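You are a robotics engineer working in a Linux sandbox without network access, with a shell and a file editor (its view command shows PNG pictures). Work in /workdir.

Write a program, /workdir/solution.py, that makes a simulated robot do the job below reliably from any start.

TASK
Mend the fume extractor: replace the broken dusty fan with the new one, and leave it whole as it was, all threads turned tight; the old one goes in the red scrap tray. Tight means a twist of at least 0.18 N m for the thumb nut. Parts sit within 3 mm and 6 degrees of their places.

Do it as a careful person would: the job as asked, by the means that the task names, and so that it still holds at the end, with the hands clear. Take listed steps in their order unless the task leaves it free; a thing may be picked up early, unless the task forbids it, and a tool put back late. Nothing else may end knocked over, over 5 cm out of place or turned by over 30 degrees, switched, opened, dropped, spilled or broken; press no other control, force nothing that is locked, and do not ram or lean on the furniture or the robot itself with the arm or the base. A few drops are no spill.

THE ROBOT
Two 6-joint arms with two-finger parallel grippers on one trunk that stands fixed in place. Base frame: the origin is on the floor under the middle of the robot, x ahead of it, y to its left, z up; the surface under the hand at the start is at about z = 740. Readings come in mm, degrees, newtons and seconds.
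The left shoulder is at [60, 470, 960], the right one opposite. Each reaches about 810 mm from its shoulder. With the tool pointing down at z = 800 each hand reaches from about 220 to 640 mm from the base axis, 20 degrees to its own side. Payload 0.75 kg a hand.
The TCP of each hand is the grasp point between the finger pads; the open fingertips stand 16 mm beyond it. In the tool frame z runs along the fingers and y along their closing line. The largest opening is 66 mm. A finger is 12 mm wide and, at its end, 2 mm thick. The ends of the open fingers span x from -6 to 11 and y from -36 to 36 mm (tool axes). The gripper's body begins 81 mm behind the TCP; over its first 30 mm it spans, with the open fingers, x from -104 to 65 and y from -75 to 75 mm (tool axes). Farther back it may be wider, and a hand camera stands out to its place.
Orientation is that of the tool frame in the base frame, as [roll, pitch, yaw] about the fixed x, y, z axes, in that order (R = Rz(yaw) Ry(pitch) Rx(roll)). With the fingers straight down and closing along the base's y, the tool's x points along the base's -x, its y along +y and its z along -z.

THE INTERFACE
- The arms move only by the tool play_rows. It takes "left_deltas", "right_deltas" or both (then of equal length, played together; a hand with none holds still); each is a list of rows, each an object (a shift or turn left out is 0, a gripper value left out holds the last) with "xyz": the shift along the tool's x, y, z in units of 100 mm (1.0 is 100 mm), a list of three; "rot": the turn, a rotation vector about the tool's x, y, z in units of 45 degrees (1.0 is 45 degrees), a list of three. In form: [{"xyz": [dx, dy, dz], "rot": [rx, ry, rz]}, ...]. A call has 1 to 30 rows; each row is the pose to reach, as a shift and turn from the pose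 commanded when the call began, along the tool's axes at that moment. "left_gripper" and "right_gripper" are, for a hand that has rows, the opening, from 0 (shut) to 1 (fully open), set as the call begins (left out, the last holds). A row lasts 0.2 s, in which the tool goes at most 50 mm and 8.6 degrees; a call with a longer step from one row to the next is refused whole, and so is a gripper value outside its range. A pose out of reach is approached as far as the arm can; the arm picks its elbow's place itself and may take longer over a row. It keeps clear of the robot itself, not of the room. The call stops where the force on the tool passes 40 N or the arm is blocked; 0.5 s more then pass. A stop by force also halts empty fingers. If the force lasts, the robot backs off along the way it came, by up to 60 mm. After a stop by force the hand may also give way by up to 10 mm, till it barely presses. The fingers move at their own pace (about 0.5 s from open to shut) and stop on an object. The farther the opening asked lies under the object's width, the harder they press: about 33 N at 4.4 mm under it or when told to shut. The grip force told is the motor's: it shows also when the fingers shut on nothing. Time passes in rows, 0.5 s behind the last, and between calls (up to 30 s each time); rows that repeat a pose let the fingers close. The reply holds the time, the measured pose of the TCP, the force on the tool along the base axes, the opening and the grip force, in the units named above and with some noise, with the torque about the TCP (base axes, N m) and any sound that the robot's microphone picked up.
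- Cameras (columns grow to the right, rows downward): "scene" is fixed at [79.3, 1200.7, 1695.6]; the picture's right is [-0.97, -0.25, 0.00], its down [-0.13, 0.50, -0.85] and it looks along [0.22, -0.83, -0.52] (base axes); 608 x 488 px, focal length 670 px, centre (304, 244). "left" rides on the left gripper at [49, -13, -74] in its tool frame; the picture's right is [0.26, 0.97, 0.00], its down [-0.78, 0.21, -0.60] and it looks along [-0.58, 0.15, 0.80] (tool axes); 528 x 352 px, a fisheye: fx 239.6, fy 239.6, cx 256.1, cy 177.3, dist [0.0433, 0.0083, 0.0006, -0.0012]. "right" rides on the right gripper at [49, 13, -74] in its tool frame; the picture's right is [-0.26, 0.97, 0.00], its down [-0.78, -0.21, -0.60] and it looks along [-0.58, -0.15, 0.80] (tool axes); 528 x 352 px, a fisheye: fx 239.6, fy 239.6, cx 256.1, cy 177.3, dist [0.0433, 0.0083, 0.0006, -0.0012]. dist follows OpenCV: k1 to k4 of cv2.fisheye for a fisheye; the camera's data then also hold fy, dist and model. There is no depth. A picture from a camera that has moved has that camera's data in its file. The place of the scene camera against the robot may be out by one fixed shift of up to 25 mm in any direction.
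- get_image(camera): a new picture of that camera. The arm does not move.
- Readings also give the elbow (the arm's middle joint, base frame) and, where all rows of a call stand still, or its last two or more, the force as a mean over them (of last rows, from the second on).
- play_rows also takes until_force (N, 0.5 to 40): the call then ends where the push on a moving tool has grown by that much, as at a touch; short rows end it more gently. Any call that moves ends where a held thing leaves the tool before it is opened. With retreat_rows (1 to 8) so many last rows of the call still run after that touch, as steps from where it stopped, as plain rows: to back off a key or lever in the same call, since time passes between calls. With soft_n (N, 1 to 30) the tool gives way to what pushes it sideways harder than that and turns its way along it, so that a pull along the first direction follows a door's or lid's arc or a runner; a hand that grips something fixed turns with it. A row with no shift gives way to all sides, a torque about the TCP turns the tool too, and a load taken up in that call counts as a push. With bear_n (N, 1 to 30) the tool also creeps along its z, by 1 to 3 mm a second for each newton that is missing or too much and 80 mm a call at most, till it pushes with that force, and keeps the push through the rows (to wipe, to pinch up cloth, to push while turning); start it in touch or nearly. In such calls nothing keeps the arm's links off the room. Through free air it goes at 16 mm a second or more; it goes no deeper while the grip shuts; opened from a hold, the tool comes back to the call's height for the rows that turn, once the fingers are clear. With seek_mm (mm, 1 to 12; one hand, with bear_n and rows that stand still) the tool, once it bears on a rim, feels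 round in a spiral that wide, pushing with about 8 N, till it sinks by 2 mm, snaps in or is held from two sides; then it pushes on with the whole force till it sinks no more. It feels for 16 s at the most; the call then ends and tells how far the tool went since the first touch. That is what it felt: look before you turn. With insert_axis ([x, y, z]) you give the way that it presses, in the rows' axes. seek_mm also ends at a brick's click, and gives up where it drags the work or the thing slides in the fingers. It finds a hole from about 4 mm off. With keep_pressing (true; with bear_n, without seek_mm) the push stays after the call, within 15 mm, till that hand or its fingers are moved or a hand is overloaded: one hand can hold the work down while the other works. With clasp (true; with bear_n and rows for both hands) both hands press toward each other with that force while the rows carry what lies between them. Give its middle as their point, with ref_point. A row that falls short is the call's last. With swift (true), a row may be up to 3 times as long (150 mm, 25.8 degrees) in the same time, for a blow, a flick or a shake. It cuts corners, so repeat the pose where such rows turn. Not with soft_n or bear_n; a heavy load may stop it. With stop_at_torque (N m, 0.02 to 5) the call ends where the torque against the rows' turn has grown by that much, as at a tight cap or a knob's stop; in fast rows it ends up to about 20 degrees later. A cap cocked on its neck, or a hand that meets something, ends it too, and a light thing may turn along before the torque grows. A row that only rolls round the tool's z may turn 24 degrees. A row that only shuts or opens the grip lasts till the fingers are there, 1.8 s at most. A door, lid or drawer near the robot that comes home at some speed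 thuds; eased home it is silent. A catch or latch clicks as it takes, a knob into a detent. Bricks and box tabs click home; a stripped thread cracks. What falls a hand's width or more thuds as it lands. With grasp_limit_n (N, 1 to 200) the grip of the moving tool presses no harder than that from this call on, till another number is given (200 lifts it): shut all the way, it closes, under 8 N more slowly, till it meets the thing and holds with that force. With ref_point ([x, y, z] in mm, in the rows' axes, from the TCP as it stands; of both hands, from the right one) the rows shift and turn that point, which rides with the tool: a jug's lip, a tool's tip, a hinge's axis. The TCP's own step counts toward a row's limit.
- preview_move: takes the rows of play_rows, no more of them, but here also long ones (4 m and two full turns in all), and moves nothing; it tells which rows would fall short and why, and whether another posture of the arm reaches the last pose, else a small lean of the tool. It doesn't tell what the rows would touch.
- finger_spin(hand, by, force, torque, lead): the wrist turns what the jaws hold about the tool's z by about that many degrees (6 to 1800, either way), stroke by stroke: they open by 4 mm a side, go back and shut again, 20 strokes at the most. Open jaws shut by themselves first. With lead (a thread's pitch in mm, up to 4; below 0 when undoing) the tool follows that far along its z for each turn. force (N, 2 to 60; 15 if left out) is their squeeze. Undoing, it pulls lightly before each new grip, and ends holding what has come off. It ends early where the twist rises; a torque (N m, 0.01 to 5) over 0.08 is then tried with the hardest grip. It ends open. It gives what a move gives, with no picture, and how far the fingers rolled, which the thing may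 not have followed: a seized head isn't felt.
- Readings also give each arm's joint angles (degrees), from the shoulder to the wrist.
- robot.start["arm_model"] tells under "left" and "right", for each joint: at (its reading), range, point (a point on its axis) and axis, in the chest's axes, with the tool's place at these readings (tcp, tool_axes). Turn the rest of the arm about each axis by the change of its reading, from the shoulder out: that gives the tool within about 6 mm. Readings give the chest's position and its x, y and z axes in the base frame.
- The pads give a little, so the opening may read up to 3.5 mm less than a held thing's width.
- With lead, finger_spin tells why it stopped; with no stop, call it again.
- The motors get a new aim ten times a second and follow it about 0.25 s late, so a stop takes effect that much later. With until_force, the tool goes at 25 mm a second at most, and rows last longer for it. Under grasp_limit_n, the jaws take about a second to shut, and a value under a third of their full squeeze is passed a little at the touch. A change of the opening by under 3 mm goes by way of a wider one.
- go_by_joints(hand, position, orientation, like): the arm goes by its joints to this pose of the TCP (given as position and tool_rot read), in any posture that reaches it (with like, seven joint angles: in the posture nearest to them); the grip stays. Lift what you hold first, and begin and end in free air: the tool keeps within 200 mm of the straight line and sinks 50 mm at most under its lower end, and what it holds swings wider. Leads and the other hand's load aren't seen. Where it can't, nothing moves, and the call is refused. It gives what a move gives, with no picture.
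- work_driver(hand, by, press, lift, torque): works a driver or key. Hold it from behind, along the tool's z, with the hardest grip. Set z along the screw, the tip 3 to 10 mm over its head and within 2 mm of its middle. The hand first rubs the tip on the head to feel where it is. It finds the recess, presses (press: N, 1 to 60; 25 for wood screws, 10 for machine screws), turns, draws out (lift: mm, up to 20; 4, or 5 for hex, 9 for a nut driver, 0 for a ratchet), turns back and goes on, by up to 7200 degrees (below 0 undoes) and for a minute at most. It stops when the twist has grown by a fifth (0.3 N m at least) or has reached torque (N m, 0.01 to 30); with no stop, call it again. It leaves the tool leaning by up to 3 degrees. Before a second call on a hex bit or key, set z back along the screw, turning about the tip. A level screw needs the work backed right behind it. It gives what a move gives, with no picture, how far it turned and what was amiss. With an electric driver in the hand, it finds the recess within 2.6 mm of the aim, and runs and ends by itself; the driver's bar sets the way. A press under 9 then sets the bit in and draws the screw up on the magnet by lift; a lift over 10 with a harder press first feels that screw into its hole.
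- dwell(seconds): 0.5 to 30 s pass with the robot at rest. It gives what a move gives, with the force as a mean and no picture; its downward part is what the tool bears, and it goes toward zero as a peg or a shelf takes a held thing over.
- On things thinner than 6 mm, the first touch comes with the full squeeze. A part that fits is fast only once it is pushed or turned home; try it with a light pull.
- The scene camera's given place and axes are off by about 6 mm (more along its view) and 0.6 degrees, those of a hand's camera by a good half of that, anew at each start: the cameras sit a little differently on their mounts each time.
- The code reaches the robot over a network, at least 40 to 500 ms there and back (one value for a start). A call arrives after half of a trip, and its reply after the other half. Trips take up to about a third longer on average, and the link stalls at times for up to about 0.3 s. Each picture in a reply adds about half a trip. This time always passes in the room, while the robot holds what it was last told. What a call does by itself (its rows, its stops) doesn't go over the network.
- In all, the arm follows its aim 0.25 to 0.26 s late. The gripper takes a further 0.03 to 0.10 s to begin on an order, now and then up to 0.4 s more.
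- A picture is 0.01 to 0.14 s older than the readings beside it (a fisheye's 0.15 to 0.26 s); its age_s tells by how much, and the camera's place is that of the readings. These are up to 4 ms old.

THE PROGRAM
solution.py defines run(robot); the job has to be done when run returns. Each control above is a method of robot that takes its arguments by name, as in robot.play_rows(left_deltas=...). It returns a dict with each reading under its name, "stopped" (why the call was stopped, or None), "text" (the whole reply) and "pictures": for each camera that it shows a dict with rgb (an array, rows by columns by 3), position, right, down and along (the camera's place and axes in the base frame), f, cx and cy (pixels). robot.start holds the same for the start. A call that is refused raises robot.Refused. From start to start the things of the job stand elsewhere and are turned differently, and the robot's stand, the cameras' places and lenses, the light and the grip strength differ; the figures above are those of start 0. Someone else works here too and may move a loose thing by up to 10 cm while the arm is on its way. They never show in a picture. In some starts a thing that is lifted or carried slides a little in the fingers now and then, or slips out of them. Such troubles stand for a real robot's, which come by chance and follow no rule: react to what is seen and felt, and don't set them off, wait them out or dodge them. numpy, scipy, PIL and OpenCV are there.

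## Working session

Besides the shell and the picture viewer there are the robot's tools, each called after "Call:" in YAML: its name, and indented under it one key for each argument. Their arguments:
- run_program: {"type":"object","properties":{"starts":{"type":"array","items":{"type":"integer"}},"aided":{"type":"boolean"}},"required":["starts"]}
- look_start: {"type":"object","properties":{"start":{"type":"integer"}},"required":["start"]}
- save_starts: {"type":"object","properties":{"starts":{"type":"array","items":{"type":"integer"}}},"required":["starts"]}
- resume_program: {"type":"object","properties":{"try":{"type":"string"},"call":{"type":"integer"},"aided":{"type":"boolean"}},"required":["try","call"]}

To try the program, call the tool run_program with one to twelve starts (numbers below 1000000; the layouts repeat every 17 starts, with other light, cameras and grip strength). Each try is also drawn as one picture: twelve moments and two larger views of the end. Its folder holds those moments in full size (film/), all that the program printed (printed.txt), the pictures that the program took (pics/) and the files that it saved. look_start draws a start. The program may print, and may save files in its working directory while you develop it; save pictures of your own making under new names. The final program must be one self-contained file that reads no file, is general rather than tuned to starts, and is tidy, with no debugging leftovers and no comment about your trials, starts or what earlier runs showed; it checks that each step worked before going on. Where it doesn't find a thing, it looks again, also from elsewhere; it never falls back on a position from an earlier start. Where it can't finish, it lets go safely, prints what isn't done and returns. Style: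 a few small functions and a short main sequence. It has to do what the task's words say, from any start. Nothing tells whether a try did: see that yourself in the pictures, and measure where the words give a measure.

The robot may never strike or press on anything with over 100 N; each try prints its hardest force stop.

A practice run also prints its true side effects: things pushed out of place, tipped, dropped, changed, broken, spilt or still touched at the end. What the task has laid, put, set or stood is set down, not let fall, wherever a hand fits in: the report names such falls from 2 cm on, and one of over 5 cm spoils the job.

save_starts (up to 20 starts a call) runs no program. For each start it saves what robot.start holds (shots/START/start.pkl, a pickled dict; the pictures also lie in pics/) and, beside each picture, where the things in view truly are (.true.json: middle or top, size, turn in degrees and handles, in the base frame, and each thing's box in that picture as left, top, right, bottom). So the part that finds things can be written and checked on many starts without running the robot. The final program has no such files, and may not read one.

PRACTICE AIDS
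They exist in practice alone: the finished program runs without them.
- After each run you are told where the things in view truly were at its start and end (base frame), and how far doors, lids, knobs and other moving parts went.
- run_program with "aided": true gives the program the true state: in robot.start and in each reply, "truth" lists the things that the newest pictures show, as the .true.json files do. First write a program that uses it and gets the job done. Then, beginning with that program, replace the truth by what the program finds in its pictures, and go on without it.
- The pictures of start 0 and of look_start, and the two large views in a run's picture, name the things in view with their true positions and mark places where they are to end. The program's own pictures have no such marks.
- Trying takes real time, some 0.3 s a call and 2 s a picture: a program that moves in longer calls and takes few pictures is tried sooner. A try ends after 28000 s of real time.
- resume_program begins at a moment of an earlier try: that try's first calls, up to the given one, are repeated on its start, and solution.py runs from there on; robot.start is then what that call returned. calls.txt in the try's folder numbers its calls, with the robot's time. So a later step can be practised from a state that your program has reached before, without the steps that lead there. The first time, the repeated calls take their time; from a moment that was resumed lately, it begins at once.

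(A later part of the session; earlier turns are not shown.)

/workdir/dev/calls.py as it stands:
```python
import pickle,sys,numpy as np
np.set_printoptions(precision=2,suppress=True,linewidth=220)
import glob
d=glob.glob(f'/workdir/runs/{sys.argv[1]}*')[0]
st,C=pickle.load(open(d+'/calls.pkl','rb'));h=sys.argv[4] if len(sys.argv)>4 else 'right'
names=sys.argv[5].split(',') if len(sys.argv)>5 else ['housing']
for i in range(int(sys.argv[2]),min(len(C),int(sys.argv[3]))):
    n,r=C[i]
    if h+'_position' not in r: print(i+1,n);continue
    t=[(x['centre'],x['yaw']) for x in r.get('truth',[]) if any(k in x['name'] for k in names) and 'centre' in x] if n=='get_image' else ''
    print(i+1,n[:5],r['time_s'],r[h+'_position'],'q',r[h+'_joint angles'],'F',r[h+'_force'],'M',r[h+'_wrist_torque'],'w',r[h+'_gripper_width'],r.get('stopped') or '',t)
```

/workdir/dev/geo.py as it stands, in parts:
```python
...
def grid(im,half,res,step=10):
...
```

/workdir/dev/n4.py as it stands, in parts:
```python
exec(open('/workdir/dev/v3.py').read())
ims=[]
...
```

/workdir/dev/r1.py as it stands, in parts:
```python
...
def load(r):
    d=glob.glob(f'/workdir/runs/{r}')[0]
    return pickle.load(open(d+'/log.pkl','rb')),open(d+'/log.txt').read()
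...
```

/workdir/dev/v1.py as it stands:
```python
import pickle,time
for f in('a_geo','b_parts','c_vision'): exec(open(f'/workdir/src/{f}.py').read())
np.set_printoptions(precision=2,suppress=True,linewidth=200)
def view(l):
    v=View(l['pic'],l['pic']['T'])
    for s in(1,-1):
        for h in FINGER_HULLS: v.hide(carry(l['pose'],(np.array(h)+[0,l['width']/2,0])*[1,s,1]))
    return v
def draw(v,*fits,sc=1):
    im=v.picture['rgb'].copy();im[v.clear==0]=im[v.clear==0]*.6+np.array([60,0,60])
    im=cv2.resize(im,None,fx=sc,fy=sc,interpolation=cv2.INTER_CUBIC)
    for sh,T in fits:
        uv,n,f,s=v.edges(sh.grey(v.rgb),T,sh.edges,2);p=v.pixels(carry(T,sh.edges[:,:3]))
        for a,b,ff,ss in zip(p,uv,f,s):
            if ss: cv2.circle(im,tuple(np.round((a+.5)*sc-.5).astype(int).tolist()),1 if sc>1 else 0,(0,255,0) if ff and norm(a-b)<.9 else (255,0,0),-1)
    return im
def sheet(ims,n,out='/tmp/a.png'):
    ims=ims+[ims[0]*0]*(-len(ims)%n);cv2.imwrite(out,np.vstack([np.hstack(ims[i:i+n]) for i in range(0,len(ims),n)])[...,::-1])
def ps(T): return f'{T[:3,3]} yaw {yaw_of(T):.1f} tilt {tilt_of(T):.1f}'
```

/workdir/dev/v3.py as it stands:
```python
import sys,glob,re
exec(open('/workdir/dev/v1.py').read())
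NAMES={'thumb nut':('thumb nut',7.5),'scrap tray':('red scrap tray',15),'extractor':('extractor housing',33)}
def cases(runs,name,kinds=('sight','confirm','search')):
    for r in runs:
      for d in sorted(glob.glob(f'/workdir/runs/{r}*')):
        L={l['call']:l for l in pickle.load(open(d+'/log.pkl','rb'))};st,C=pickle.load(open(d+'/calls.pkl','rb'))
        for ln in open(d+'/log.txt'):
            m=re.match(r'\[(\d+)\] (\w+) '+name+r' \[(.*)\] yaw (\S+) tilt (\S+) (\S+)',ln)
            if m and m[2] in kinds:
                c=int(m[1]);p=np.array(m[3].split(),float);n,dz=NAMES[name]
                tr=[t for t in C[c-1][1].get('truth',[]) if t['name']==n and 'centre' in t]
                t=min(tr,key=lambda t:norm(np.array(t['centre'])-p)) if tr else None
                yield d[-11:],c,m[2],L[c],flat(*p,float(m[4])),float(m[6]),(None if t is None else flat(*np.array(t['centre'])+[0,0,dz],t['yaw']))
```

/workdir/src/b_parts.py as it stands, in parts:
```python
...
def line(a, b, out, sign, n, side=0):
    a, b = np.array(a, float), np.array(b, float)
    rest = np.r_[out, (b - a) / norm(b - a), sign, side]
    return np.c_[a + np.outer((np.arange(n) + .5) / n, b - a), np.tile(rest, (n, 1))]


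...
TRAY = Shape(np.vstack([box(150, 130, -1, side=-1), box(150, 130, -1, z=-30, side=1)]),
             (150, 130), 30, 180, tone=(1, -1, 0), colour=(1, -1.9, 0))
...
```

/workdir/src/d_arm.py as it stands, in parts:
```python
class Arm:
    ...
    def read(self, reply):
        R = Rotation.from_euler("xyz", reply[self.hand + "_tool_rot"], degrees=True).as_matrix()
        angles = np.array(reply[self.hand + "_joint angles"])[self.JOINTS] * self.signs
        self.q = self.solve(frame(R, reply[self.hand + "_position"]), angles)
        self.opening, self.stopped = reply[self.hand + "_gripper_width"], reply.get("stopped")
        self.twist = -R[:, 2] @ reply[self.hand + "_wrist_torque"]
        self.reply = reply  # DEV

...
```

```bash
cd /workdir; for s in 7 8 12; do echo "== $s"; awk '/STEP fit grille/{p=1} p' runs/021_start$s/log.txt | grep "lowered\|placed\|sight extr\|held\|  go\|plan" | cut -c1-110; done
```

```text
== 7
[538] sight extractor [ 464.05 -152.5   821.5 ] yaw -95.6 tilt 0.0 0.75
[539] plan grille 0 roll -10.07 -1.24 [ 464.05 -152.5   821.5 ] yaw -95.6 tilt 0.0
[550]   go 5 1.20 [ 0.07 -0.53  0.7 ] 0.53
[555] sight extractor [ 463.54 -153.13  821.27] yaw -95.4 tilt 0.0 0.78
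[559]   held [ -0.37  -0.14 -20.46] yaw -134.9 tilt 0.5 0.81
[565]   held [ -0.71  -0.18 -20.34] yaw -134.4 tilt 2.1 0.83
[565] lowered grille [-5.39 -4.42 20.43] yaw -0.1 tilt 1.6
[570]   held [ -0.74  -0.18 -20.37] yaw -134.5 tilt 2.1 0.76
[578]   held [ -0.69  -0.22 -20.29] yaw -134.5 tilt 2.0 0.84
[578] lowered grille [-1.1   0.21  0.13] yaw -0.1 tilt 0.2
[582] placed grille [-0.68  0.64 -0.07] yaw -0.1 tilt 0.0
[585] sight extractor [ 464.79 -152.2   821.49] yaw -95.7 tilt 0.0 0.92
[586] plan thumb nut 0 roll 0.54 -6.57 [ 458.59 -213.89  842.69] yaw -95.7 tilt 0.0
[599] sight extractor [ 464.63 -152.37  821.12] yaw -95.7 tilt 0.0 0.89
[602]   held [-0.23 -0.58 -5.41] yaw -134.6 tilt 4.8 0.72
[607]   held [-0.2  -0.48 -5.39] yaw -134.6 tilt 4.6 0.84
[607] lowered thumb nut [-0.66  0.31 10.08] yaw 0.0 tilt 0.6
[611]   held [-0.08 -0.36 -5.1 ] yaw -134.5 tilt 6.5 0.75
[616]   held [ 0.01 -0.54 -5.35] yaw -134.4 tilt 7.1 0.72
[616] lowered thumb nut [-1.81  2.25  9.73] yaw 0.1 tilt 0.8
[620]   held [ 0.44 -0.31 -5.93] yaw -134.2 tilt 6.4 0.91
[626]   go 5 0.73 [1.53 0.82 0.68] 1.74
[630]   held [-0.21 -0.39 -4.95] yaw -134.4 tilt 7.3 0.56
[630] lowered thumb nut [ 0.77 -1.23 -0.21] yaw 0.1 tilt 1.7
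[634] placed thumb nut [ 1.08 -0.82 -0.82] yaw 0.0 tilt 0.0
[637] sight extractor [ 464.89 -151.96  821.59] yaw -95.7 tilt 0.0 0.89
[650]   go 5 1.20 [-1.04 -0.83 -1.71] 1.33
[693]   go 4 1.20 [0.6  0.7  1.76] 0.92
[725]   go 4 1.20 [0.69 0.51 2.37] 1.19
[739] sight extractor [ 463.64 -155.64  821.61] yaw -96.7 tilt 0.0 0.88
[740] plan thumb nut 0 roll 3.53 4.10 [470.83 -94.06 842.81] yaw -96.7 tilt 0.0
[753] sight extractor [ 463.63 -155.62  821.42] yaw -96.5 tilt 0.0 0.88
[756]   held [ 0.21 -0.34 -6.38] yaw -135.2 tilt 2.2 0.91
[762]   go 5 0.73 [-1.18 -0.93 -4.69] 2.35
[765]   held [ 0.01 -0.34 -6.01] yaw -134.9 tilt 2.9 0.91
[765] lowered thumb nut [-0.77 -0.05  9.24] yaw 0.3 tilt 1.0
[768]   held [ 0.17 -0.3  -6.19] yaw -134.9 tilt 2.0 0.84
[774]   held [-0.33 -0.35 -5.54] yaw -134.9 tilt 4.2 0.72
[774] lowered thumb nut [-0.78 -0.97  0.67] yaw 0.0 tilt 2.4
[778] placed thumb nut [-0.8  -0.35  0.24] yaw 0.0 tilt 0.0
[781] sight extractor [ 464.22 -155.56  821.27] yaw -96.7 tilt 0.0 0.91
[801]   go 4 1.20 [-0.3  -0.29 -0.14] 0.42
[823]   go 5 1.20 [ 0.12 -0.6  -0.09] 0.62
[873] sight extractor [ 462.87 -154.49  821.7 ] yaw -96.2 tilt 0.0 0.91
== 8
[436] sight extractor [ 326.37 -238.36  821.4 ] yaw -68.0 tilt 0.0 0.81
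[437] plan grille 0 roll 4.11 3.99 [ 326.37 -238.36  821.4 ] yaw -68.0 tilt 0.0
[449] sight extractor [ 325.71 -238.63  822.11] yaw -67.9 tilt 0.0 0.62
[452]   held [  0.23   0.08 -19.68] yaw -104.8 tilt 0.1 0.75
[458]   go 5 0.73 [0.55 0.78 0.1 ] 0.96
[461]   held [ -0.29   0.09 -19.48] yaw -104.4 tilt 2.0 0.79
[461] lowered grille [-0.89  3.11 19.95] yaw 0.1 tilt 1.2
[465]   held [ -0.28   0.14 -19.47] yaw -104.3 tilt 2.1 0.77
[472]   held [ -0.28   0.04 -19.42] yaw -104.4 tilt 2.0 0.84
[472] lowered grille [-0.06  0.83  0.03] yaw -0.1 tilt 0.1
[476] placed grille [-0.53  0.69  0.01] yaw -0.0 tilt 0.0
[479] sight extractor [ 327.24 -237.63  821.2 ] yaw -68.0 tilt 0.0 0.85
[480] plan thumb nut 0 roll 8.75 -5.95 [ 350.46 -295.12  842.4 ] yaw -68.0 tilt 0.0
[492] sight extractor [ 326.7  -237.53  821.97] yaw -67.9 tilt 0.0 0.89
[495]   held [ 1.19 -0.06 -4.52] yaw -105.5 tilt 2.8 0.84
[501]   go 5 0.73 [ 1.21 -0.37  0.74] 1.27
[504]   held [ 1.58 -0.08 -4.68] yaw -105.3 tilt 7.0 0.88
[504] lowered thumb nut [1.25 3.36 9.51] yaw 0.0 tilt 3.8
[508]   held [ 1.73 -0.14 -4.68] yaw -105.4 tilt 8.0 0.94
[514]   held [ 1.94 -0.08 -4.63] yaw -105.3 tilt 10.5 0.88
[514] lowered thumb nut [-1.15  2.16  9.69] yaw -0.4 tilt 2.2
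[518]   held [ 2.1  -0.01 -4.75] yaw -105.2 tilt 11.4 0.91
[524]   held [ 1.77 -0.03 -4.31] yaw -105.5 tilt 11.3 0.84
[524] lowered thumb nut [ 0.95 -1.82 -0.05] yaw -0.0 tilt 1.2
[528] placed thumb nut [ 1.05 -1.79 -0.04] yaw -0.1 tilt 0.0
[531] sight extractor [ 326.79 -237.64  821.42] yaw -68.3 tilt 0.0 0.84
[625] sight extractor [ 327.54 -240.8   821.6 ] yaw -70.0 tilt 0.0 0.83
[626] plan thumb nut 0 roll -5.08 -0.59 [ 306.35 -182.54  842.8 ] yaw -70.0 tilt 0.0
[636]   go 5 1.20 [-0.89 -0.29 -0.86] 0.93
[642] sight extractor [ 327.38 -241.36  821.19] yaw -70.0 tilt 0.0 0.93
[645]   held [ 0.77  0.02 -4.79] yaw -120.0 tilt 3.5 0.81
[651]   go 5 0.73 [1.66 2.13 3.18] 2.70
[654]   held [ 0.62 -0.21 -4.14] yaw -120.2 tilt 7.2 0.72
[654] lowered thumb nut [-0.56  0.76 10.83] yaw 0.0 tilt 3.3
[658]   held [ 0.92 -0.15 -4.86] yaw -120.1 tilt 5.3 0.81
[662]   held [ 1.15 -0.   -4.25] yaw -120.1 tilt 11.4 0.91
[662] lowered thumb nut [-1.97  2.82  9.9 ] yaw -0.1 tilt 5.7
[666]   held [ 1.67 -0.02 -5.15] yaw -119.9 tilt 10.9 0.91
[671]   held [ 1.24 -0.12 -4.29] yaw -120.2 tilt 13.0 0.73
[671] lowered thumb nut [ 0.29 -0.97  0.16] yaw -0.3 tilt 2.6
[675] placed thumb nut [-0.23 -1.95  1.71] yaw -0.6 tilt 0.0
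[678] sight extractor [ 327.48 -240.81  821.3 ] yaw -69.9 tilt 0.0 0.84
[775] sight extractor [ 327.12 -241.38  821.3 ] yaw -69.6 tilt 0.0 0.87
== 12
[518] sight extractor [ 401.88 -118.35  820.98] yaw -77.1 tilt 0.0 0.78
[519] plan grille 0 roll 0.52 -12.09 [ 401.88 -118.35  820.98] yaw -77.1 tilt 0.0
[529] sight extractor [ 400.81 -119.22  822.62] yaw -76.8 tilt 0.0 0.89
[532]   held [ -0.32  -0.1  -20.05] yaw -135.1 tilt 0.3 0.75
[538]   held [ -0.12   0.   -19.79] yaw -135.3 tilt 1.7 0.75
[538] lowered grille [-1.03  1.7  18.13] yaw -0.8 tilt 2.2
[542]   held [ -0.04   0.03 -19.84] yaw -135.3 tilt 2.1 0.73
[549]   held [ -0.17   0.04 -19.65] yaw -135.4 tilt 1.9 0.77
[549] lowered grille [-0.94  0.71  0.36] yaw -0.1 tilt 0.1
[553] placed grille [-0.28  0.77  0.03] yaw -0.1 tilt 0.0
[556] sight extractor [ 402.62 -117.67  821.4 ] yaw -77.2 tilt 0.0 0.82
[557] plan thumb nut 0 roll 3.23 -3.45 [ 416.33 -178.14  842.6 ] yaw -77.2 tilt 0.0
[567] sight extractor [ 402.05 -118.01  821.27] yaw -77.1 tilt 0.0 0.83
[570]   held [-0.23 -0.64 -7.72] yaw -120.2 tilt 2.5 0.91
[575]   held [-0.78 -0.4  -6.72] yaw -120.2 tilt 4.0 0.66
[575] lowered thumb nut [ 0.49 -0.5  -1.15] yaw 0.2 tilt 1.4
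[579] placed thumb nut [ 0.85 -0.65 -1.22] yaw 0.3 tilt 0.0
[582] sight extractor [ 402.32 -117.66  821.07] yaw -77.1 tilt 0.0 0.76
[662]   go 5 1.20 [ 0.59  0.08 -0.95] 0.60
[672] sight extractor [ 402.38 -119.76  821.1 ] yaw -78.1 tilt 0.0 0.76
[673] plan thumb nut 0 roll 2.62 -5.67 [389.56 -59.1  842.3 ] yaw -78.1 tilt 0.0
[682]   go 5 1.20 [-0.47 -0.71 -0.7 ] 0.86
[687] sight extractor [ 402.17 -119.85  821.12] yaw -78.0 tilt 0.0 0.83
[690]   held [-0.95  0.55 -2.98] yaw -135.0 tilt 8.7 0.77
[695]   held [-0.02 -0.22 -3.32] yaw -135.1 tilt 13.8 0.62
[695] lowered thumb nut [-2.15  2.83 11.53] yaw -0.0 tilt 4.3
[699]   held [ 0.88 -0.25 -5.12] yaw -134.7 tilt 11.8 0.82
[705]   held [-0.34 -0.34 -2.74] yaw -135.6 tilt 16.5 0.68
[705] lowered thumb nut [-0.79 -1.4   1.94] yaw -0.7 tilt 7.6
[709]   held [ 1.23 -0.64 -5.64] yaw -135.5 tilt 12.9 0.85
[714]   held [ 0.6  -0.74 -4.71] yaw -136.2 tilt 15.2 0.82
[714] lowered thumb nut [-1.08 -1.1   0.63] yaw -0.5 tilt 3.8
[718] placed thumb nut [-1.4  -0.87 -0.25] yaw -0.2 tilt 0.0
[721] sight extractor [ 402.37 -119.43  821.08] yaw -78.1 tilt 0.0 0.79
[745]   go 5 1.20 [ 0.54 -0.85 -1.91] 1.01
[757]   go 4 1.20 [ 0.38  0.21 -1.49] 0.75
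[821] sight extractor [ 401.69 -119.79  821.14] yaw -77.3 tilt 0.0 0.79
```

```bash
cd /workdir; sed -n '/\[66[0-9]\] STEP fit/,/\[700\]/p' runs/021_start4/log.txt | cut -c1-120 | head -24; grep -A22 "STEP fit new" runs/021_start11/log.txt | cut -c1-120;  grep -B6 -A14 "slipped" runs/021_start4/log.txt runs/021_start7/log.txt runs/021_start10/log.txt -h | cut -c1-150
```

```text
[660] STEP fit thumb nut
[663] sight extractor [358.09 -84.52 820.79] yaw 11.8 tilt 0.0 0.83
[664] plan thumb nut 0 roll 8.20 0.73 [297.39 -97.17 841.99] yaw 11.8 tilt 0.0
[668] sight thumb nut [ 429.14 -511.95  753.21] yaw -59.6 tilt 0.0 0.71
[669]   grip at [0.64 0.29 0.67] [-0.19  0.05 -0.05  0.14 -0.03 -0.17]
[674] sight extractor [367.24 -82.66 820.98] yaw 11.8 tilt 0.0 0.80
[677] sight extractor [358.73 -84.68 820.51] yaw 11.8 tilt 0.0 0.88
[680] sight extractor [349.57 -86.43 820.88] yaw 11.8 tilt 0.0 0.84
[683] sight extractor [358.72 -84.87 820.66] yaw 11.8 tilt 0.0 0.87
[686] sight extractor [367.19 -82.56 820.88] yaw 11.8 tilt 0.0 0.85
[686] TROUBLE the extractor is not where it was
[691]   held [-0.54 -0.16 -6.73] yaw -45.1 tilt 1.3 0.84
[696]   held [-0.82 -0.06 -7.21] yaw -45.2 tilt 6.5 0.91
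[696] lowered thumb nut [ 0.06  0.39 -1.82] yaw -0.1 tilt 5.5
[701] sight extractor [358.2  -84.3  820.66] yaw 11.8 tilt 0.0 0.83
[702] plan thumb nut 0 roll 12.88 0.73 [297.5  -96.95 841.86] yaw 41.8 tilt 0.0
[706] sight thumb nut [ 428.37 -511.54  753.44] yaw -35.5 tilt 0.0 0.79
[708]   grip at [ 0.72 -0.67 -0.16] [-0.06 -2.14  0.52  0.09 -0.14  0.03]
[713] sight extractor [367.34 -82.77 821.15] yaw 11.8 tilt 0.0 0.87
[716] sight extractor [358.61 -84.3  820.91] yaw 11.8 tilt 0.0 0.83
[719] sight extractor [358.53 -84.48 820.9 ] yaw 11.8 tilt 0.0 0.83
[722]   held [-0.07 -0.65 -6.39] yaw -15.2 tilt 4.5 0.72
[727]   held [-0.64 -1.02 -5.49] yaw -15.1 tilt 9.9 0.68
[727] lowered thumb nut [-0.76  0.56  0.21] yaw 0.0 tilt 5.7
[431] STEP fit new fan
[434] sight extractor [ 394.8  -158.67  821.43] yaw 63.5 tilt 0.0 0.63
[435] plan new fan 0 roll -1.84 -5.61 [ 394.8  -158.67  778.43] yaw 63.5 tilt 0.0
[439] sight new fan [ 318.3  -370.46  764.36] yaw 37.9 tilt 0.0 0.56
[440]   grip at [-0.77  0.19 -0.03] [ 0.03 -0.07 -0.08  0.45  0.01 -0.36]
[445] sight extractor [ 402.27 -163.7   824.29] yaw 64.4 tilt 0.0 0.65
[448] sight extractor [ 392.33 -159.38  825.6 ] yaw 63.1 tilt 0.0 0.68
[451] sight extractor [ 402.05 -164.8   826.02] yaw 64.5 tilt 0.0 0.55
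[454] sight extractor [ 392.39 -159.31  827.08] yaw 63.0 tilt 0.0 0.71
[457] sight extractor [ 400.96 -165.13  827.57] yaw 64.4 tilt 0.0 0.74
[457] TROUBLE the extractor is not where it was
[462]   held [  1.14  -0.19 -18.13] yaw 14.5 tilt 0.5 0.57
[466]   held [  1.17  -0.18 -18.19] yaw 14.2 tilt 1.4 0.60
[466] lowered new fan [ 1.41  1.25 -0.52] yaw -0.3 tilt 0.4
[471] sight extractor [ 394.84 -158.25  821.67] yaw 63.6 tilt 0.0 0.56
[472] plan new fan 0 roll -18.47 24.32 [ 394.84 -158.25  778.67] yaw -26.4 tilt 0.0
[476] sight new fan [ 319.84 -369.63  764.28] yaw -5.2 tilt 0.0 0.57
[477]   grip at [0.38 0.06 0.25] [ 0.15 -0.06  0.26 -0.18 -0.49  0.16]
[482] sight extractor [ 392.3  -159.94  825.5 ] yaw 64.0 tilt 0.0 0.59
[486]   held [ -0.08   0.22 -17.73] yaw -44.9 tilt 0.6 0.53
[493]   held [ -0.08   0.06 -17.6 ] yaw -44.8 tilt 0.5 0.59
[493] lowered new fan [-0.32 -0.6   0.2 ] yaw -0.2 tilt 0.7
[497] sight new fan [ 394.5  -158.61  777.85] yaw -26.5 tilt 0.0 0.71
[408] STEP fit new fan
[411] sight extractor [357.19 -82.81 821.01] yaw 12.0 tilt 0.0 0.53
[412] plan new fan 0 roll 7.47 -4.50 [357.19 -82.81 778.01] yaw 12.0 tilt 0.0
[416] sight new fan [ 433.94 -340.5   764.44] yaw -33.3 tilt 0.0 0.60
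[417]   grip at [ 0.49 -0.58 -0.28] [ 0.21 -0.22  0.19  0.13 -0.15 -0.27]
[419]   >> play_rows ['stopped in row 19 (right hand): the held thing left the tool; the commanded pose is now the measured one']
[420] TROUBLE the new fan slipped out of the fingers
[425] sight extractor [357.32 -82.79 820.91] yaw 12.0 tilt 0.0 0.59
[426] plan new fan 0 roll 7.20 -4.51 [357.32 -82.79 777.91] yaw 12.0 tilt 0.0
[429] sight new fan [ 429.21 -343.71  865.15] yaw -36.0 tilt 0.0 0.09
[432] sight new fan [ 424.67 -339.73  864.9 ] yaw -24.9 tilt 0.0 0.12
[435] search new fan [ 426.58 -345.73  763.9 ] yaw -25.2 tilt 0.0 0.64
[438] confirm new fan [ 425.19 -345.48  765.7 ] yaw -25.6 tilt 0.0 0.54
[441] sight new fan [ 424.94 -345.7   766.68] yaw -25.5 tilt 0.0 0.52
[441] plan new fan 0 roll -0.70 -4.51 [357.32 -82.79 777.91] yaw 12.0 tilt 0.0
[444] sight new fan [ 425.4  -345.18  765.02] yaw -25.1 tilt 0.0 0.56
[445]   grip at [-0.8  -0.2  -0.47] [ 0.08 -0.18  0.18 -0.03 -0.39 -0.29]
[450] sight extractor [364.92 -83.02 822.84] yaw 12.6 tilt 0.0 0.62
[453] sight extractor [357.27 -83.67 821.22] yaw 11.9 tilt 0.0 0.52
[456] sight extractor [359.75 -84.16 823.42] yaw 12.7 tilt 0.0 0.63
[460]   held [  2.18  -0.24 -19.32] yaw -44.9 tilt 0.4 0.60
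--
[138] STEP lift_out thumb nut
[151] park thumb nut [ 504.   -344.    754.62] yaw 0.0 tilt 0.0
[154] sight extractor [ 463.64 -152.95  821.41] yaw -95.1 tilt 0.0 0.89
[155] plan thumb nut 0 roll -7.22 0.82 [ 504.   -344.    754.62] yaw -120.0 tilt 0.0
[159] sight thumb nut [ 458.34 -215.12  841.82] yaw -95.1 tilt 0.0 0.60
[162]   grip at [ 0.15 -0.23 -0.89] [ 0.12 -2.39 -1.01  0.05  0.33  0.02]
[164] TROUBLE the thumb nut slipped out of the fingers
[165]   >> play_rows ['stopped in row 2 (right hand): the held thing left the tool; the commanded pose is now the measured one']
[181] park thumb nut [ 504.   -344.    754.62] yaw 0.0 tilt 0.0
[186] sight thumb nut [ 454.76 -216.7   849.31] yaw -95.1 tilt 0.0 0.52
[187] plan thumb nut 0 roll -7.21 0.82 [ 504.   -344.    754.62] yaw -120.0 tilt 0.0
[190] sight thumb nut [ 458.14 -215.22  842.12] yaw -94.2 tilt 0.0 0.67
[195]   go 5 1.20 [-0.14 -0.14 -0.01] 0.26
[195]   grip at [-0.14 -0.14 -0.01] [-0.42 -3.96 -0.97  0.29  0.15 -0.52]
[201]   held [ 0.13 -0.38 -6.4 ] yaw -135.1 tilt 1.5 0.91
[206]   held [-0.2  -0.11 -5.37] yaw -134.9 tilt 2.7 0.78
[206] lowered thumb nut [-0.2  -1.04 -0.13] yaw 0.2 tilt 3.4
[210] sight thumb nut [ 504.   -344.3   753.59] yaw -119.8 tilt 0.0 0.73
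[210] STEP unscrew thumb nut
[214] sight extractor [ 463.63 -153.43  821.55] yaw -94.9 tilt 0.0 0.92
[221] sight thumb nut [469.18 -90.2  837.54] yaw -94.9 tilt 0.0 0.77
--
[646] STEP fit thumb nut
[649] sight extractor [ 419.49 -147.97  821.62] yaw 50.4 tilt 0.0 0.83
[650] plan thumb nut 0 roll 0.72 5.25 [ 379.95 -195.72  842.82] yaw 50.4 tilt 0.0
[654] sight thumb nut [ 446.58 -569.81  754.05] yaw -0.1 tilt 0.0 0.79
[655]   grip at [-1.11 -0.43 -0.99] [-0.15 -0.25  0.23  0.24 -0.73 -0.47]
[657]   >> play_rows ['stopped in row 11 (right hand): the held thing left the tool; the commanded pose is now the measured one']
[658] TROUBLE the thumb nut slipped out of the fingers
[664] sight extractor [ 419.35 -148.15  821.36] yaw 50.3 tilt 0.0 0.85
[665] plan thumb nut 0 roll 0.48 5.34 [ 379.73 -195.84  842.56] yaw 50.3 tilt 0.0
[669] sight thumb nut [ 438.18 -556.36  812.8 ] yaw 0.0 tilt 0.0 0.00
[672] sight thumb nut [ 436.18 -556.36  812.8 ] yaw 0.0 tilt 0.0 0.00
[675] search thumb nut [ 448.88 -567.12  772.58] yaw 0.0 tilt 8.4 0.94
[678] confirm thumb nut [ 449.6  -567.26  761.96] yaw 0.1 tilt 8.8 0.77
[681] sight thumb nut [ 450.9  -567.6   761.48] yaw 0.1 tilt 0.0 0.77
[681] plan thumb nut 0 roll 0.89 5.34 [ 379.73 -195.84  842.56] yaw 50.3 tilt 0.0
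[684] sight thumb nut [ 452.26 -567.96  756.12] yaw 1.2 tilt 0.0 0.75
[685]   grip at [ 0.2  -0.18  1.01] [-0.11 -0.09  0.26  0.02 -0.64 -0.3 ]
[690] sight extractor [ 419.45 -147.98  822.24] yaw 50.3 tilt 0.0 0.95
[693]   held [ 0.17 -0.45 -8.06] yaw 14.9 tilt 3.2 0.76
[698]   go 5 0.73 [-0.7  -0.21 -1.14] 0.73
[702]   held [-0.16 -0.64 -7.37] yaw 15.2 tilt 6.4 0.58
```

```bash
cd /workdir; cat > dev/l1.py <<'E'
import pickle,glob,numpy as np,matplotlib;matplotlib.use('Agg');import matplotlib.pyplot as P
ds=['021_start7','021_start8','021_start12','021_start5']
f,ax=P.subplots(len(ds),6,figsize=(20,11))
for a,d in zip(ax,ds):
    L=[l for l in pickle.load(open(f'/workdir/runs/{d}/lags.pkl','rb')) if l[0]=='right']
    q,way,mv,lag=(np.array([l[i] for l in L]) for i in(1,2,3,4))
    for j in range(6):
        x=q[:,1] if j<3 else np.arange(len(q))
        for s,c in((1,'r'),(-1,'b')):
            m=(way[:,j]==s)
            a[j].scatter(x[m&(mv[:,j]>1)],lag[m&(mv[:,j]>1),j],c=c,s=8);a[j].scatter(x[m&(mv[:,j]<1)&(mv[:,j]>.15)],lag[m&(mv[:,j]<1)&(mv[:,j]>.15),j],c=c,s=18,marker='x',lw=.6)
        a[j].set_title(f'{d} j{j}');a[j].grid()
P.tight_layout();P.savefig('/tmp/a.png',dpi=90)
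E
python3 dev/l1.py
```

```text
Traceback (most recent call last):
  File "/workdir/dev/l1.py", line 1, in <module>
    import pickle,glob,numpy as np,matplotlib;matplotlib.use('Agg');import matplotlib.pyplot as P
    ^^^^^^^^^^^^^^^^^^^^^^^^^^^^^^^^^^^^^^^^^
ModuleNotFoundError: No module named 'matplotlib'
```

```bash
cd /workdir; cat > dev/l1.py <<'E'
import pickle,glob,numpy as np,cv2
ds=['021_start7','021_start8','021_start12','021_start5']
rows=[]
for d in ds:
    L=[l for l in pickle.load(open(f'/workdir/runs/{d}/lags.pkl','rb')) if l[0]=='right']
    q,way,mv,lag=(np.array([l[i] for l in L]) for i in(1,2,3,4));r=[]
    for j in range(6):
        im=np.full((240,300,3),255,np.uint8);lo,hi=((-5,1) if j==1 else (-2,1.5) if j==2 else (-1,1))
        x=(q[:,1]+10)/80 if j<3 else np.arange(len(q))/len(q)
        Y=lambda v:int(239-(v-lo)/(hi-lo)*239)
        for g in np.arange(lo,hi+.01,.5): cv2.line(im,(0,Y(g)),(299,Y(g)),(0,0,0) if g==0 else (220,220,220))
        for k in range(len(q)):
            if way[k,j] and mv[k,j]>.15:
                c=(0,0,255) if way[k,j]>0 else (255,0,0);p=(int(x[k]*299),Y(lag[k,j]))
                if mv[k,j]>1: cv2.circle(im,p,2,c,-1)
                else: cv2.drawMarker(im,p,c,1,6)
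        cv2.putText(im,f'{d[4:]} j{j}',(3,12),0,.45,(0,0,0));cv2.rectangle(im,(0,0),(299,239),(0,0,0));r.append(im)
    rows.append(np.hstack(r))
cv2.imwrite('/tmp/a.png',np.vstack(rows))
E
python3 dev/l1.py
```

```text
(no output)
```

View /tmp/a.png

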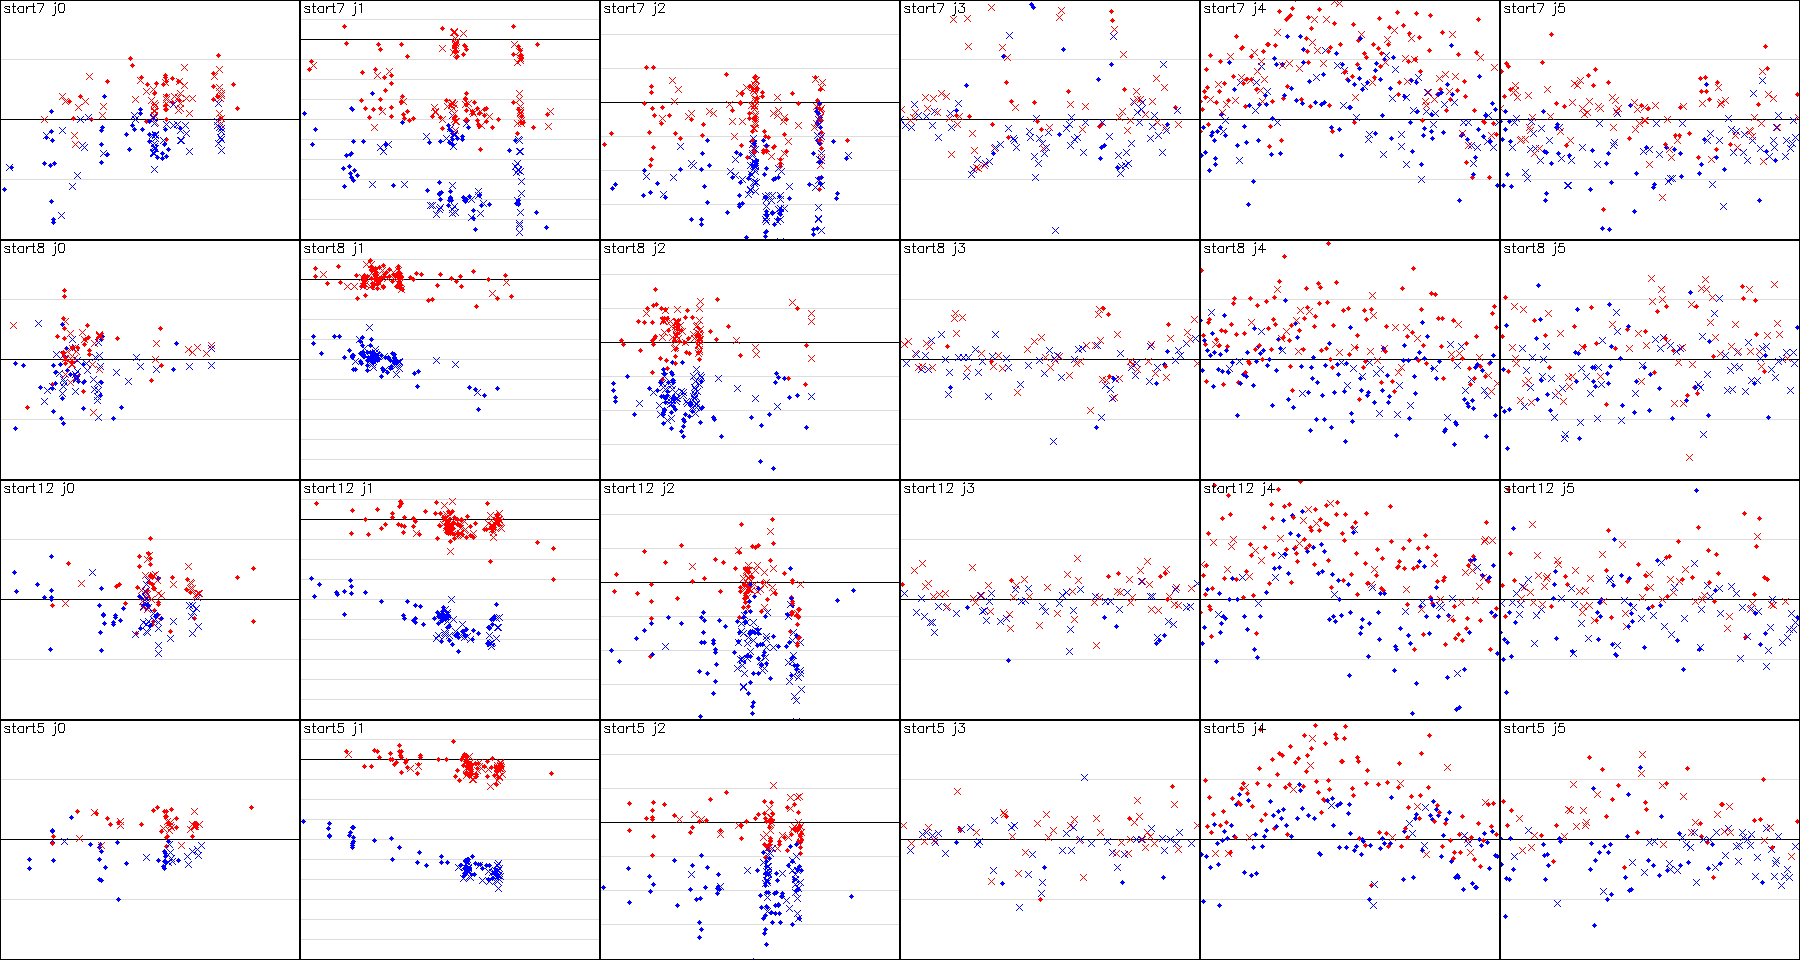

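```bash
cd /workdir; python3 dev/calls.py 021_start7 160 172 right nut | cut -c1-200; python3 - <<'E'
import pickle
st,C=pickle.load(open('/workdir/runs/021_start7/calls.pkl','rb'))
for i in (163,164,165): print(C[i][0],C[i][1]['text'][:1500],'\n')
print([i+1 for i,c in enumerate(C) if c[0]=='go_by_joints'])
import numpy as np
L=[l for l in pickle.load(open(f'/workdir/runs/021_start7/lags.pkl','rb')) if l[0]=='right']
print([(i,round(l[4][1],1)) for i,l in enumerate(L) if l[2][1]>0 and l[3][1]>1])
E
sed -n 160,170p runs/021_start7/calls.txt | cut -c1-250
```

```text
161 play_ 255.6 [451.7, -220.2, 845.6] q [32.2, 31.5, 0.0, 86.2, 0.9, 64.8, -13.3] F [4.6, 2.8, -1.2] M [-0.09, 0.08, 0.03] w 41.1  
162 play_ 256.6 [452.4, -219.1, 848.4] q [32.4, 31.5, 0.0, 85.7, 0.5, 65.4, -12.8] F [-0.2, 0.6, -2.5] M [0.02, 0.02, 0.01] w 41.1  
163 play_ 258.2 [452.7, -217.6, 850.1] q [32.5, 31.4, 0.0, 85.4, 0.5, 65.6, -12.8] F [-1.4, -0.9, -0.3] M [0.07, -0.08, -0.04] w 24.7  
164 play_ 259.8 [453.7, -217.1, 869.4] q [32.5, 30.0, 0.0, 83.7, 0.5, 68.7, -12.7] F [-1.3, -0.9, -2.9] M [0.09, -0.1, 0.01] w 0.1  
165 play_ 260.8 [454.2, -217.0, 870.3] q [32.5, 30.0, 0.0, 83.7, 0.5, 68.6, -12.7] F [2.8, 1.3, 0.7] M [-0.09, 0.12, 0.01] w 0.1 stopped in row 2 (right hand): the held thing left the tool; the comman
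166 go_by 261.6 [454.1, -217.0, 870.1] q [32.5, 30.0, 0.0, 83.7, 0.5, 68.6, -12.7] F [2.7, 2.1, 1.5] M [-0.09, 0.09, -0.01] w 0.1  
167 play_ 263.2 [453.9, -217.5, 870.2] q [32.5, 30.0, 0.0, 83.7, 0.4, 68.7, -12.7] F [-1.6, -2.0, -0.2] M [0.1, -0.08, 0.01] w 49.3  
168 play_ 265.9 [266.3, -265.3, 1047.9] q [44.0, -10.8, 0.0, 104.3, 1.2, 89.7, 38.5] F [3.8, 2.3, 1.2] M [0.09, -0.11, 0.01] w 49.3  
169 dwell 267.1 [265.9, -265.3, 1048.1] q [44.0, -10.8, 0.0, 104.3, 1.2, 89.8, 38.7] F [3.5, 1.5, 0.5] M [0.1, -0.11, -0.01] w 49.3  
170 get_image
171 play_ 269.3 [433.8, -242.3, 1037.8] q [31.0, 18.7, 0.0, 69.0, 0.8, 96.5, 25.5] F [-5.8, -3.8, -3.2] M [0.08, -0.11, -0.02] w 49.3  
172 play_ 270.3 [434.1, -243.8, 1043.8] q [30.9, 18.0, 0.0, 68.9, 0.6, 96.4, 25.4] F [0.6, 0.3, -2.3] M [0.04, 0.04, -0.02] w 49.3  
play_rows time_s: 259.8
left_position: [278.4, 450.2, 1053.6]
left_tool_rot: [-179.8, 0.8, -179.9]
left_force: [-0.1, -0.1, 0.4]
left_wrist_torque: [-0.03, 0.04, -0.01]
left_gripper_width: 66.5
left_gripper_force: 0.0
left_joint angles: [5.1, -27.0, 0.0, 117.2, 0.1, 89.0, 5.1]
left_elbow: [-22.1, 478.7, 1253.1]
right_position: [453.7, -217.1, 869.4]
right_tool_rot: [179.0, -2.2, -135.1]
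right_force: [-1.3, -0.9, -2.9]
right_wrist_torque: [0.09, -0.1, 0.01]
right_gripper_width: 0.1
right_gripper_force: 20.3
right_joint angles: [32.5, 30.0, 0.0, 83.7, 0.5, 68.7, -12.7]
right_elbow: [233.5, -361.8, 1192.8]
right joints allow a turn about the tool's z of: [180.0, -160.0]
chest position: [-0.1, 0.2, 960.1]
chest axes: [[1.0, 0.0, 0.0], [0.0, 1.0, 0.0], [0.0, 0.0, 1.0]] 

play_rows time_s: 260.8
left_position: [278.4, 450.2, 1053.6]
left_tool_rot: [-179.8, 0.8, -179.9]
left_force: [0.1, 0.2, -0.8]
left_mean force: [0.25, 0.16, -0.29]
left_wrist_torque: [-0.01, -0.04, 0.03]
left_gripper_width: 66.5
left_gripper_force: 0.1
left_joint angles: [5.1, -27.0, 0.0, 117.2, 0.1, 89.0, 5.1]
left_elbow: [-22.1, 478.7, 1253.1]
right_position: [454.2, -217.0, 870.3]
right_tool_rot: [179.0, -2.1, -135.0]
right_force: [2.8, 1.3, 0.7]
right_mean force: [-0.3, -0.25, -3.13]
right_wrist_torque: [-0.09, 0.12, 0.01]
right_gripper_width: 0.1
right_gripper_force: 19.4
right_joint angles: [32.5, 30.0, 0.0, 83.7, 0.5, 68.6, -12.7]
right_elbow: [233.5, -361.8, 1192.8]
left joints allow a turn about the tool's z of: [180.0, -170.0]
chest position: [-0.1, 0.2, 960.1]
chest axes: [[1.0, 0.0, 0.0], [0.0, 1.0, 0.0], [0.0, 0.0, 1.0]]
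stopped in row 2 (right hand): the held thing left the tool; the commanded pose is now the measured one 

go_by_joints time_s: 261.6
left_position: [278.4, 450.3, 1055.0]
left_tool_rot: [-179.8, 1.3, -179.9]
left_force: [2.0, -0.9, 1.5]
left_wrist_torque: [0.03, 0.12, 0.05]
left_gripper_width: 66.5
left_gripper_force: 0.0
left_joint angles: [5.1, -27.4, 0.0, 117.2, 0.1, 88.9, 5.1]
left_elbow: [-23.8, 477.7, 1253.3]
right_position: [454.1, -217.0, 870.1]
right_tool_rot: [179.0, -2.1, -135.0]
right_force: [2.7, 2.1, 1.5]
right_wrist_torque: [-0.09, 0.09, -0.01]
right_gripper_width: 0.1
right_gripper_force: 19.8
right_joint angles: [32.5, 30.0, 0.0, 83.7, 0.5, 68.6, -12.7]
right_elbow: [233.5, -361.8, 1192.8]
chest position: [-0.1, 0.2, 960.1]
chest axes: [[1.0, 0.0, 0.0], [0.0, 1.0, 0.0], [0.0, 0.0, 1.0]] 

[1, 2, 166, 422, 456, 715, 854, 874]
[(0, np.float64(0.3)), (3, np.float64(-0.4)), (5, np.float64(-0.1)), (7, np.float64(-0.1)), (8, np.float64(0.2)), (9, np.float64(-0.1)), (13, np.float64(-0.4)), (14, np.float64(-0.3)), (24, np.float64(-0.4)), (30, np.float64(-0.3)), (41, np.float64(-0.1)), (45, np.float64(-0.2)), (52, np.float64(-0.1)), (55, np.float64(-0.2)), (58, np.float64(-0.3)), (62, np.float64(-1.8)), (66, np.float64(-0.9)), (67, np.float64(-1.9)), (70, np.float64(-2.2)), (71, np.float64(-2.0)), (77, np.float64(-2.0)), (78, np.float64(-1.6)), (79, np.float64(-1.8)), (83, np.float64(-2.0)), (84, np.float64(-2.4)), (93, np.float64(-2.1)), (96, np.float64(-2.1)), (107, np.float64(-1.4)), (108, np.float64(-1.6)), (111, np.float64(-1.5)), (114, np.float64(-1.6)), (115, np.float64(-1.9)), (123, np.float64(-1.5)), (124, np.float64(-1.7)), (130, np.float64(-1.5)), (133, np.float64(-1.6)), (137, np.float64(-1.6)), (138, np.float64(-1.7)), (146, np.float64(-0.7)), (147,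 np.float64(-0.7)), (149, np.float64(-0.9)), (151, np.float64(-1.3)), (155, np.float64(-1.1)), (156, np.float64(-2.0)), (160, np.float64(-1.8)), (163, np.float64(-1.7)), (167, np.float64(-2.2)), (170, np.float64(-1.9)), (171, np.float64(-2.0)), (175, np.float64(-2.0)), (176, np.float64(-1.8)), (177, np.float64(-2.7)), (179, np.float64(-2.1)), (180, np.float64(-2.0)), (183, np.float64(-2.2)), (184, np.float64(-2.2)), (185, np.float64(-1.9)), (192, np.float64(-1.5)), (194, np.float64(-1.4)), (198, np.float64(-1.7)), (199, np.float64(-1.8)), (200, np.float64(-1.7)), (210, np.float64(-1.9)), (211, np.float64(-2.0)), (214, np.float64(-1.7)), (216, np.float64(-2.0)), (217, np.float64(-1.8)), (218, np.float64(-2.0)), (227, np.float64(-0.5)), (229, np.float64(-0.8)), (231, np.float64(-0.9)), (233, np.float64(-1.1)), (237, np.float64(-1.7)), (238, np.float64(-2.1)), (252, np.float64(-1.3)), (254, np.float64(-1.9)), (258, np.float64(-1.5)), (275, np.float64(-1.5)), (288, np.float64(-2.0)), (291, np.float64(-2.0)), (302, np.float64(-1.9)), (309, np.float64(-0.2)), (311, np.float64(0.7)), (312, np.float64(0.3)), (313, np.float64(-0.2)), (315, np.float64(-0.1)), (317, np.float64(-0.4)), (318, np.float64(-0.4)), (330, np.float64(0.3)), (331, np.float64(-0.2)), (334, np.float64(-0.4)), (341, np.float64(-0.4)), (349, np.float64(-0.2)), (351, np.float64(-0.5)), (353, np.float64(-0.2))]
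160 254.6 s play_rows
161 255.6 s play_rows
162 256.6 s play_rows
163 258.2 s play_rows
164 259.8 s play_rows
165 260.8 s play_rows
166 261.6 s go_by_joints
167 263.2 s play_rows
168 265.9 s play_rows
169 267.1 s dwell
170 267.2 s get_image
```

```bash
cd /workdir; cat > dev/v4.py <<'E'
exec(open('/workdir/dev/v3.py').read())
ims=[]
for d,c,k,l,T,q,tr in cases(['021_start9','021_start4','021_start11','021_start6'],'scrap tray',('sight','confirm')):
    if q>.3 and len(ims)<9 and c<415:
        v=view(l);im=draw(v,(TRAY,T));cv2.putText(im,f'{d} {c} q{q} z{T[2,3]:.0f}',(5,20),0,.6,(255,255,0),2);ims.append(im)
sheet(ims,3)
E
python3 dev/v4.py
```

```text
(no output)
```

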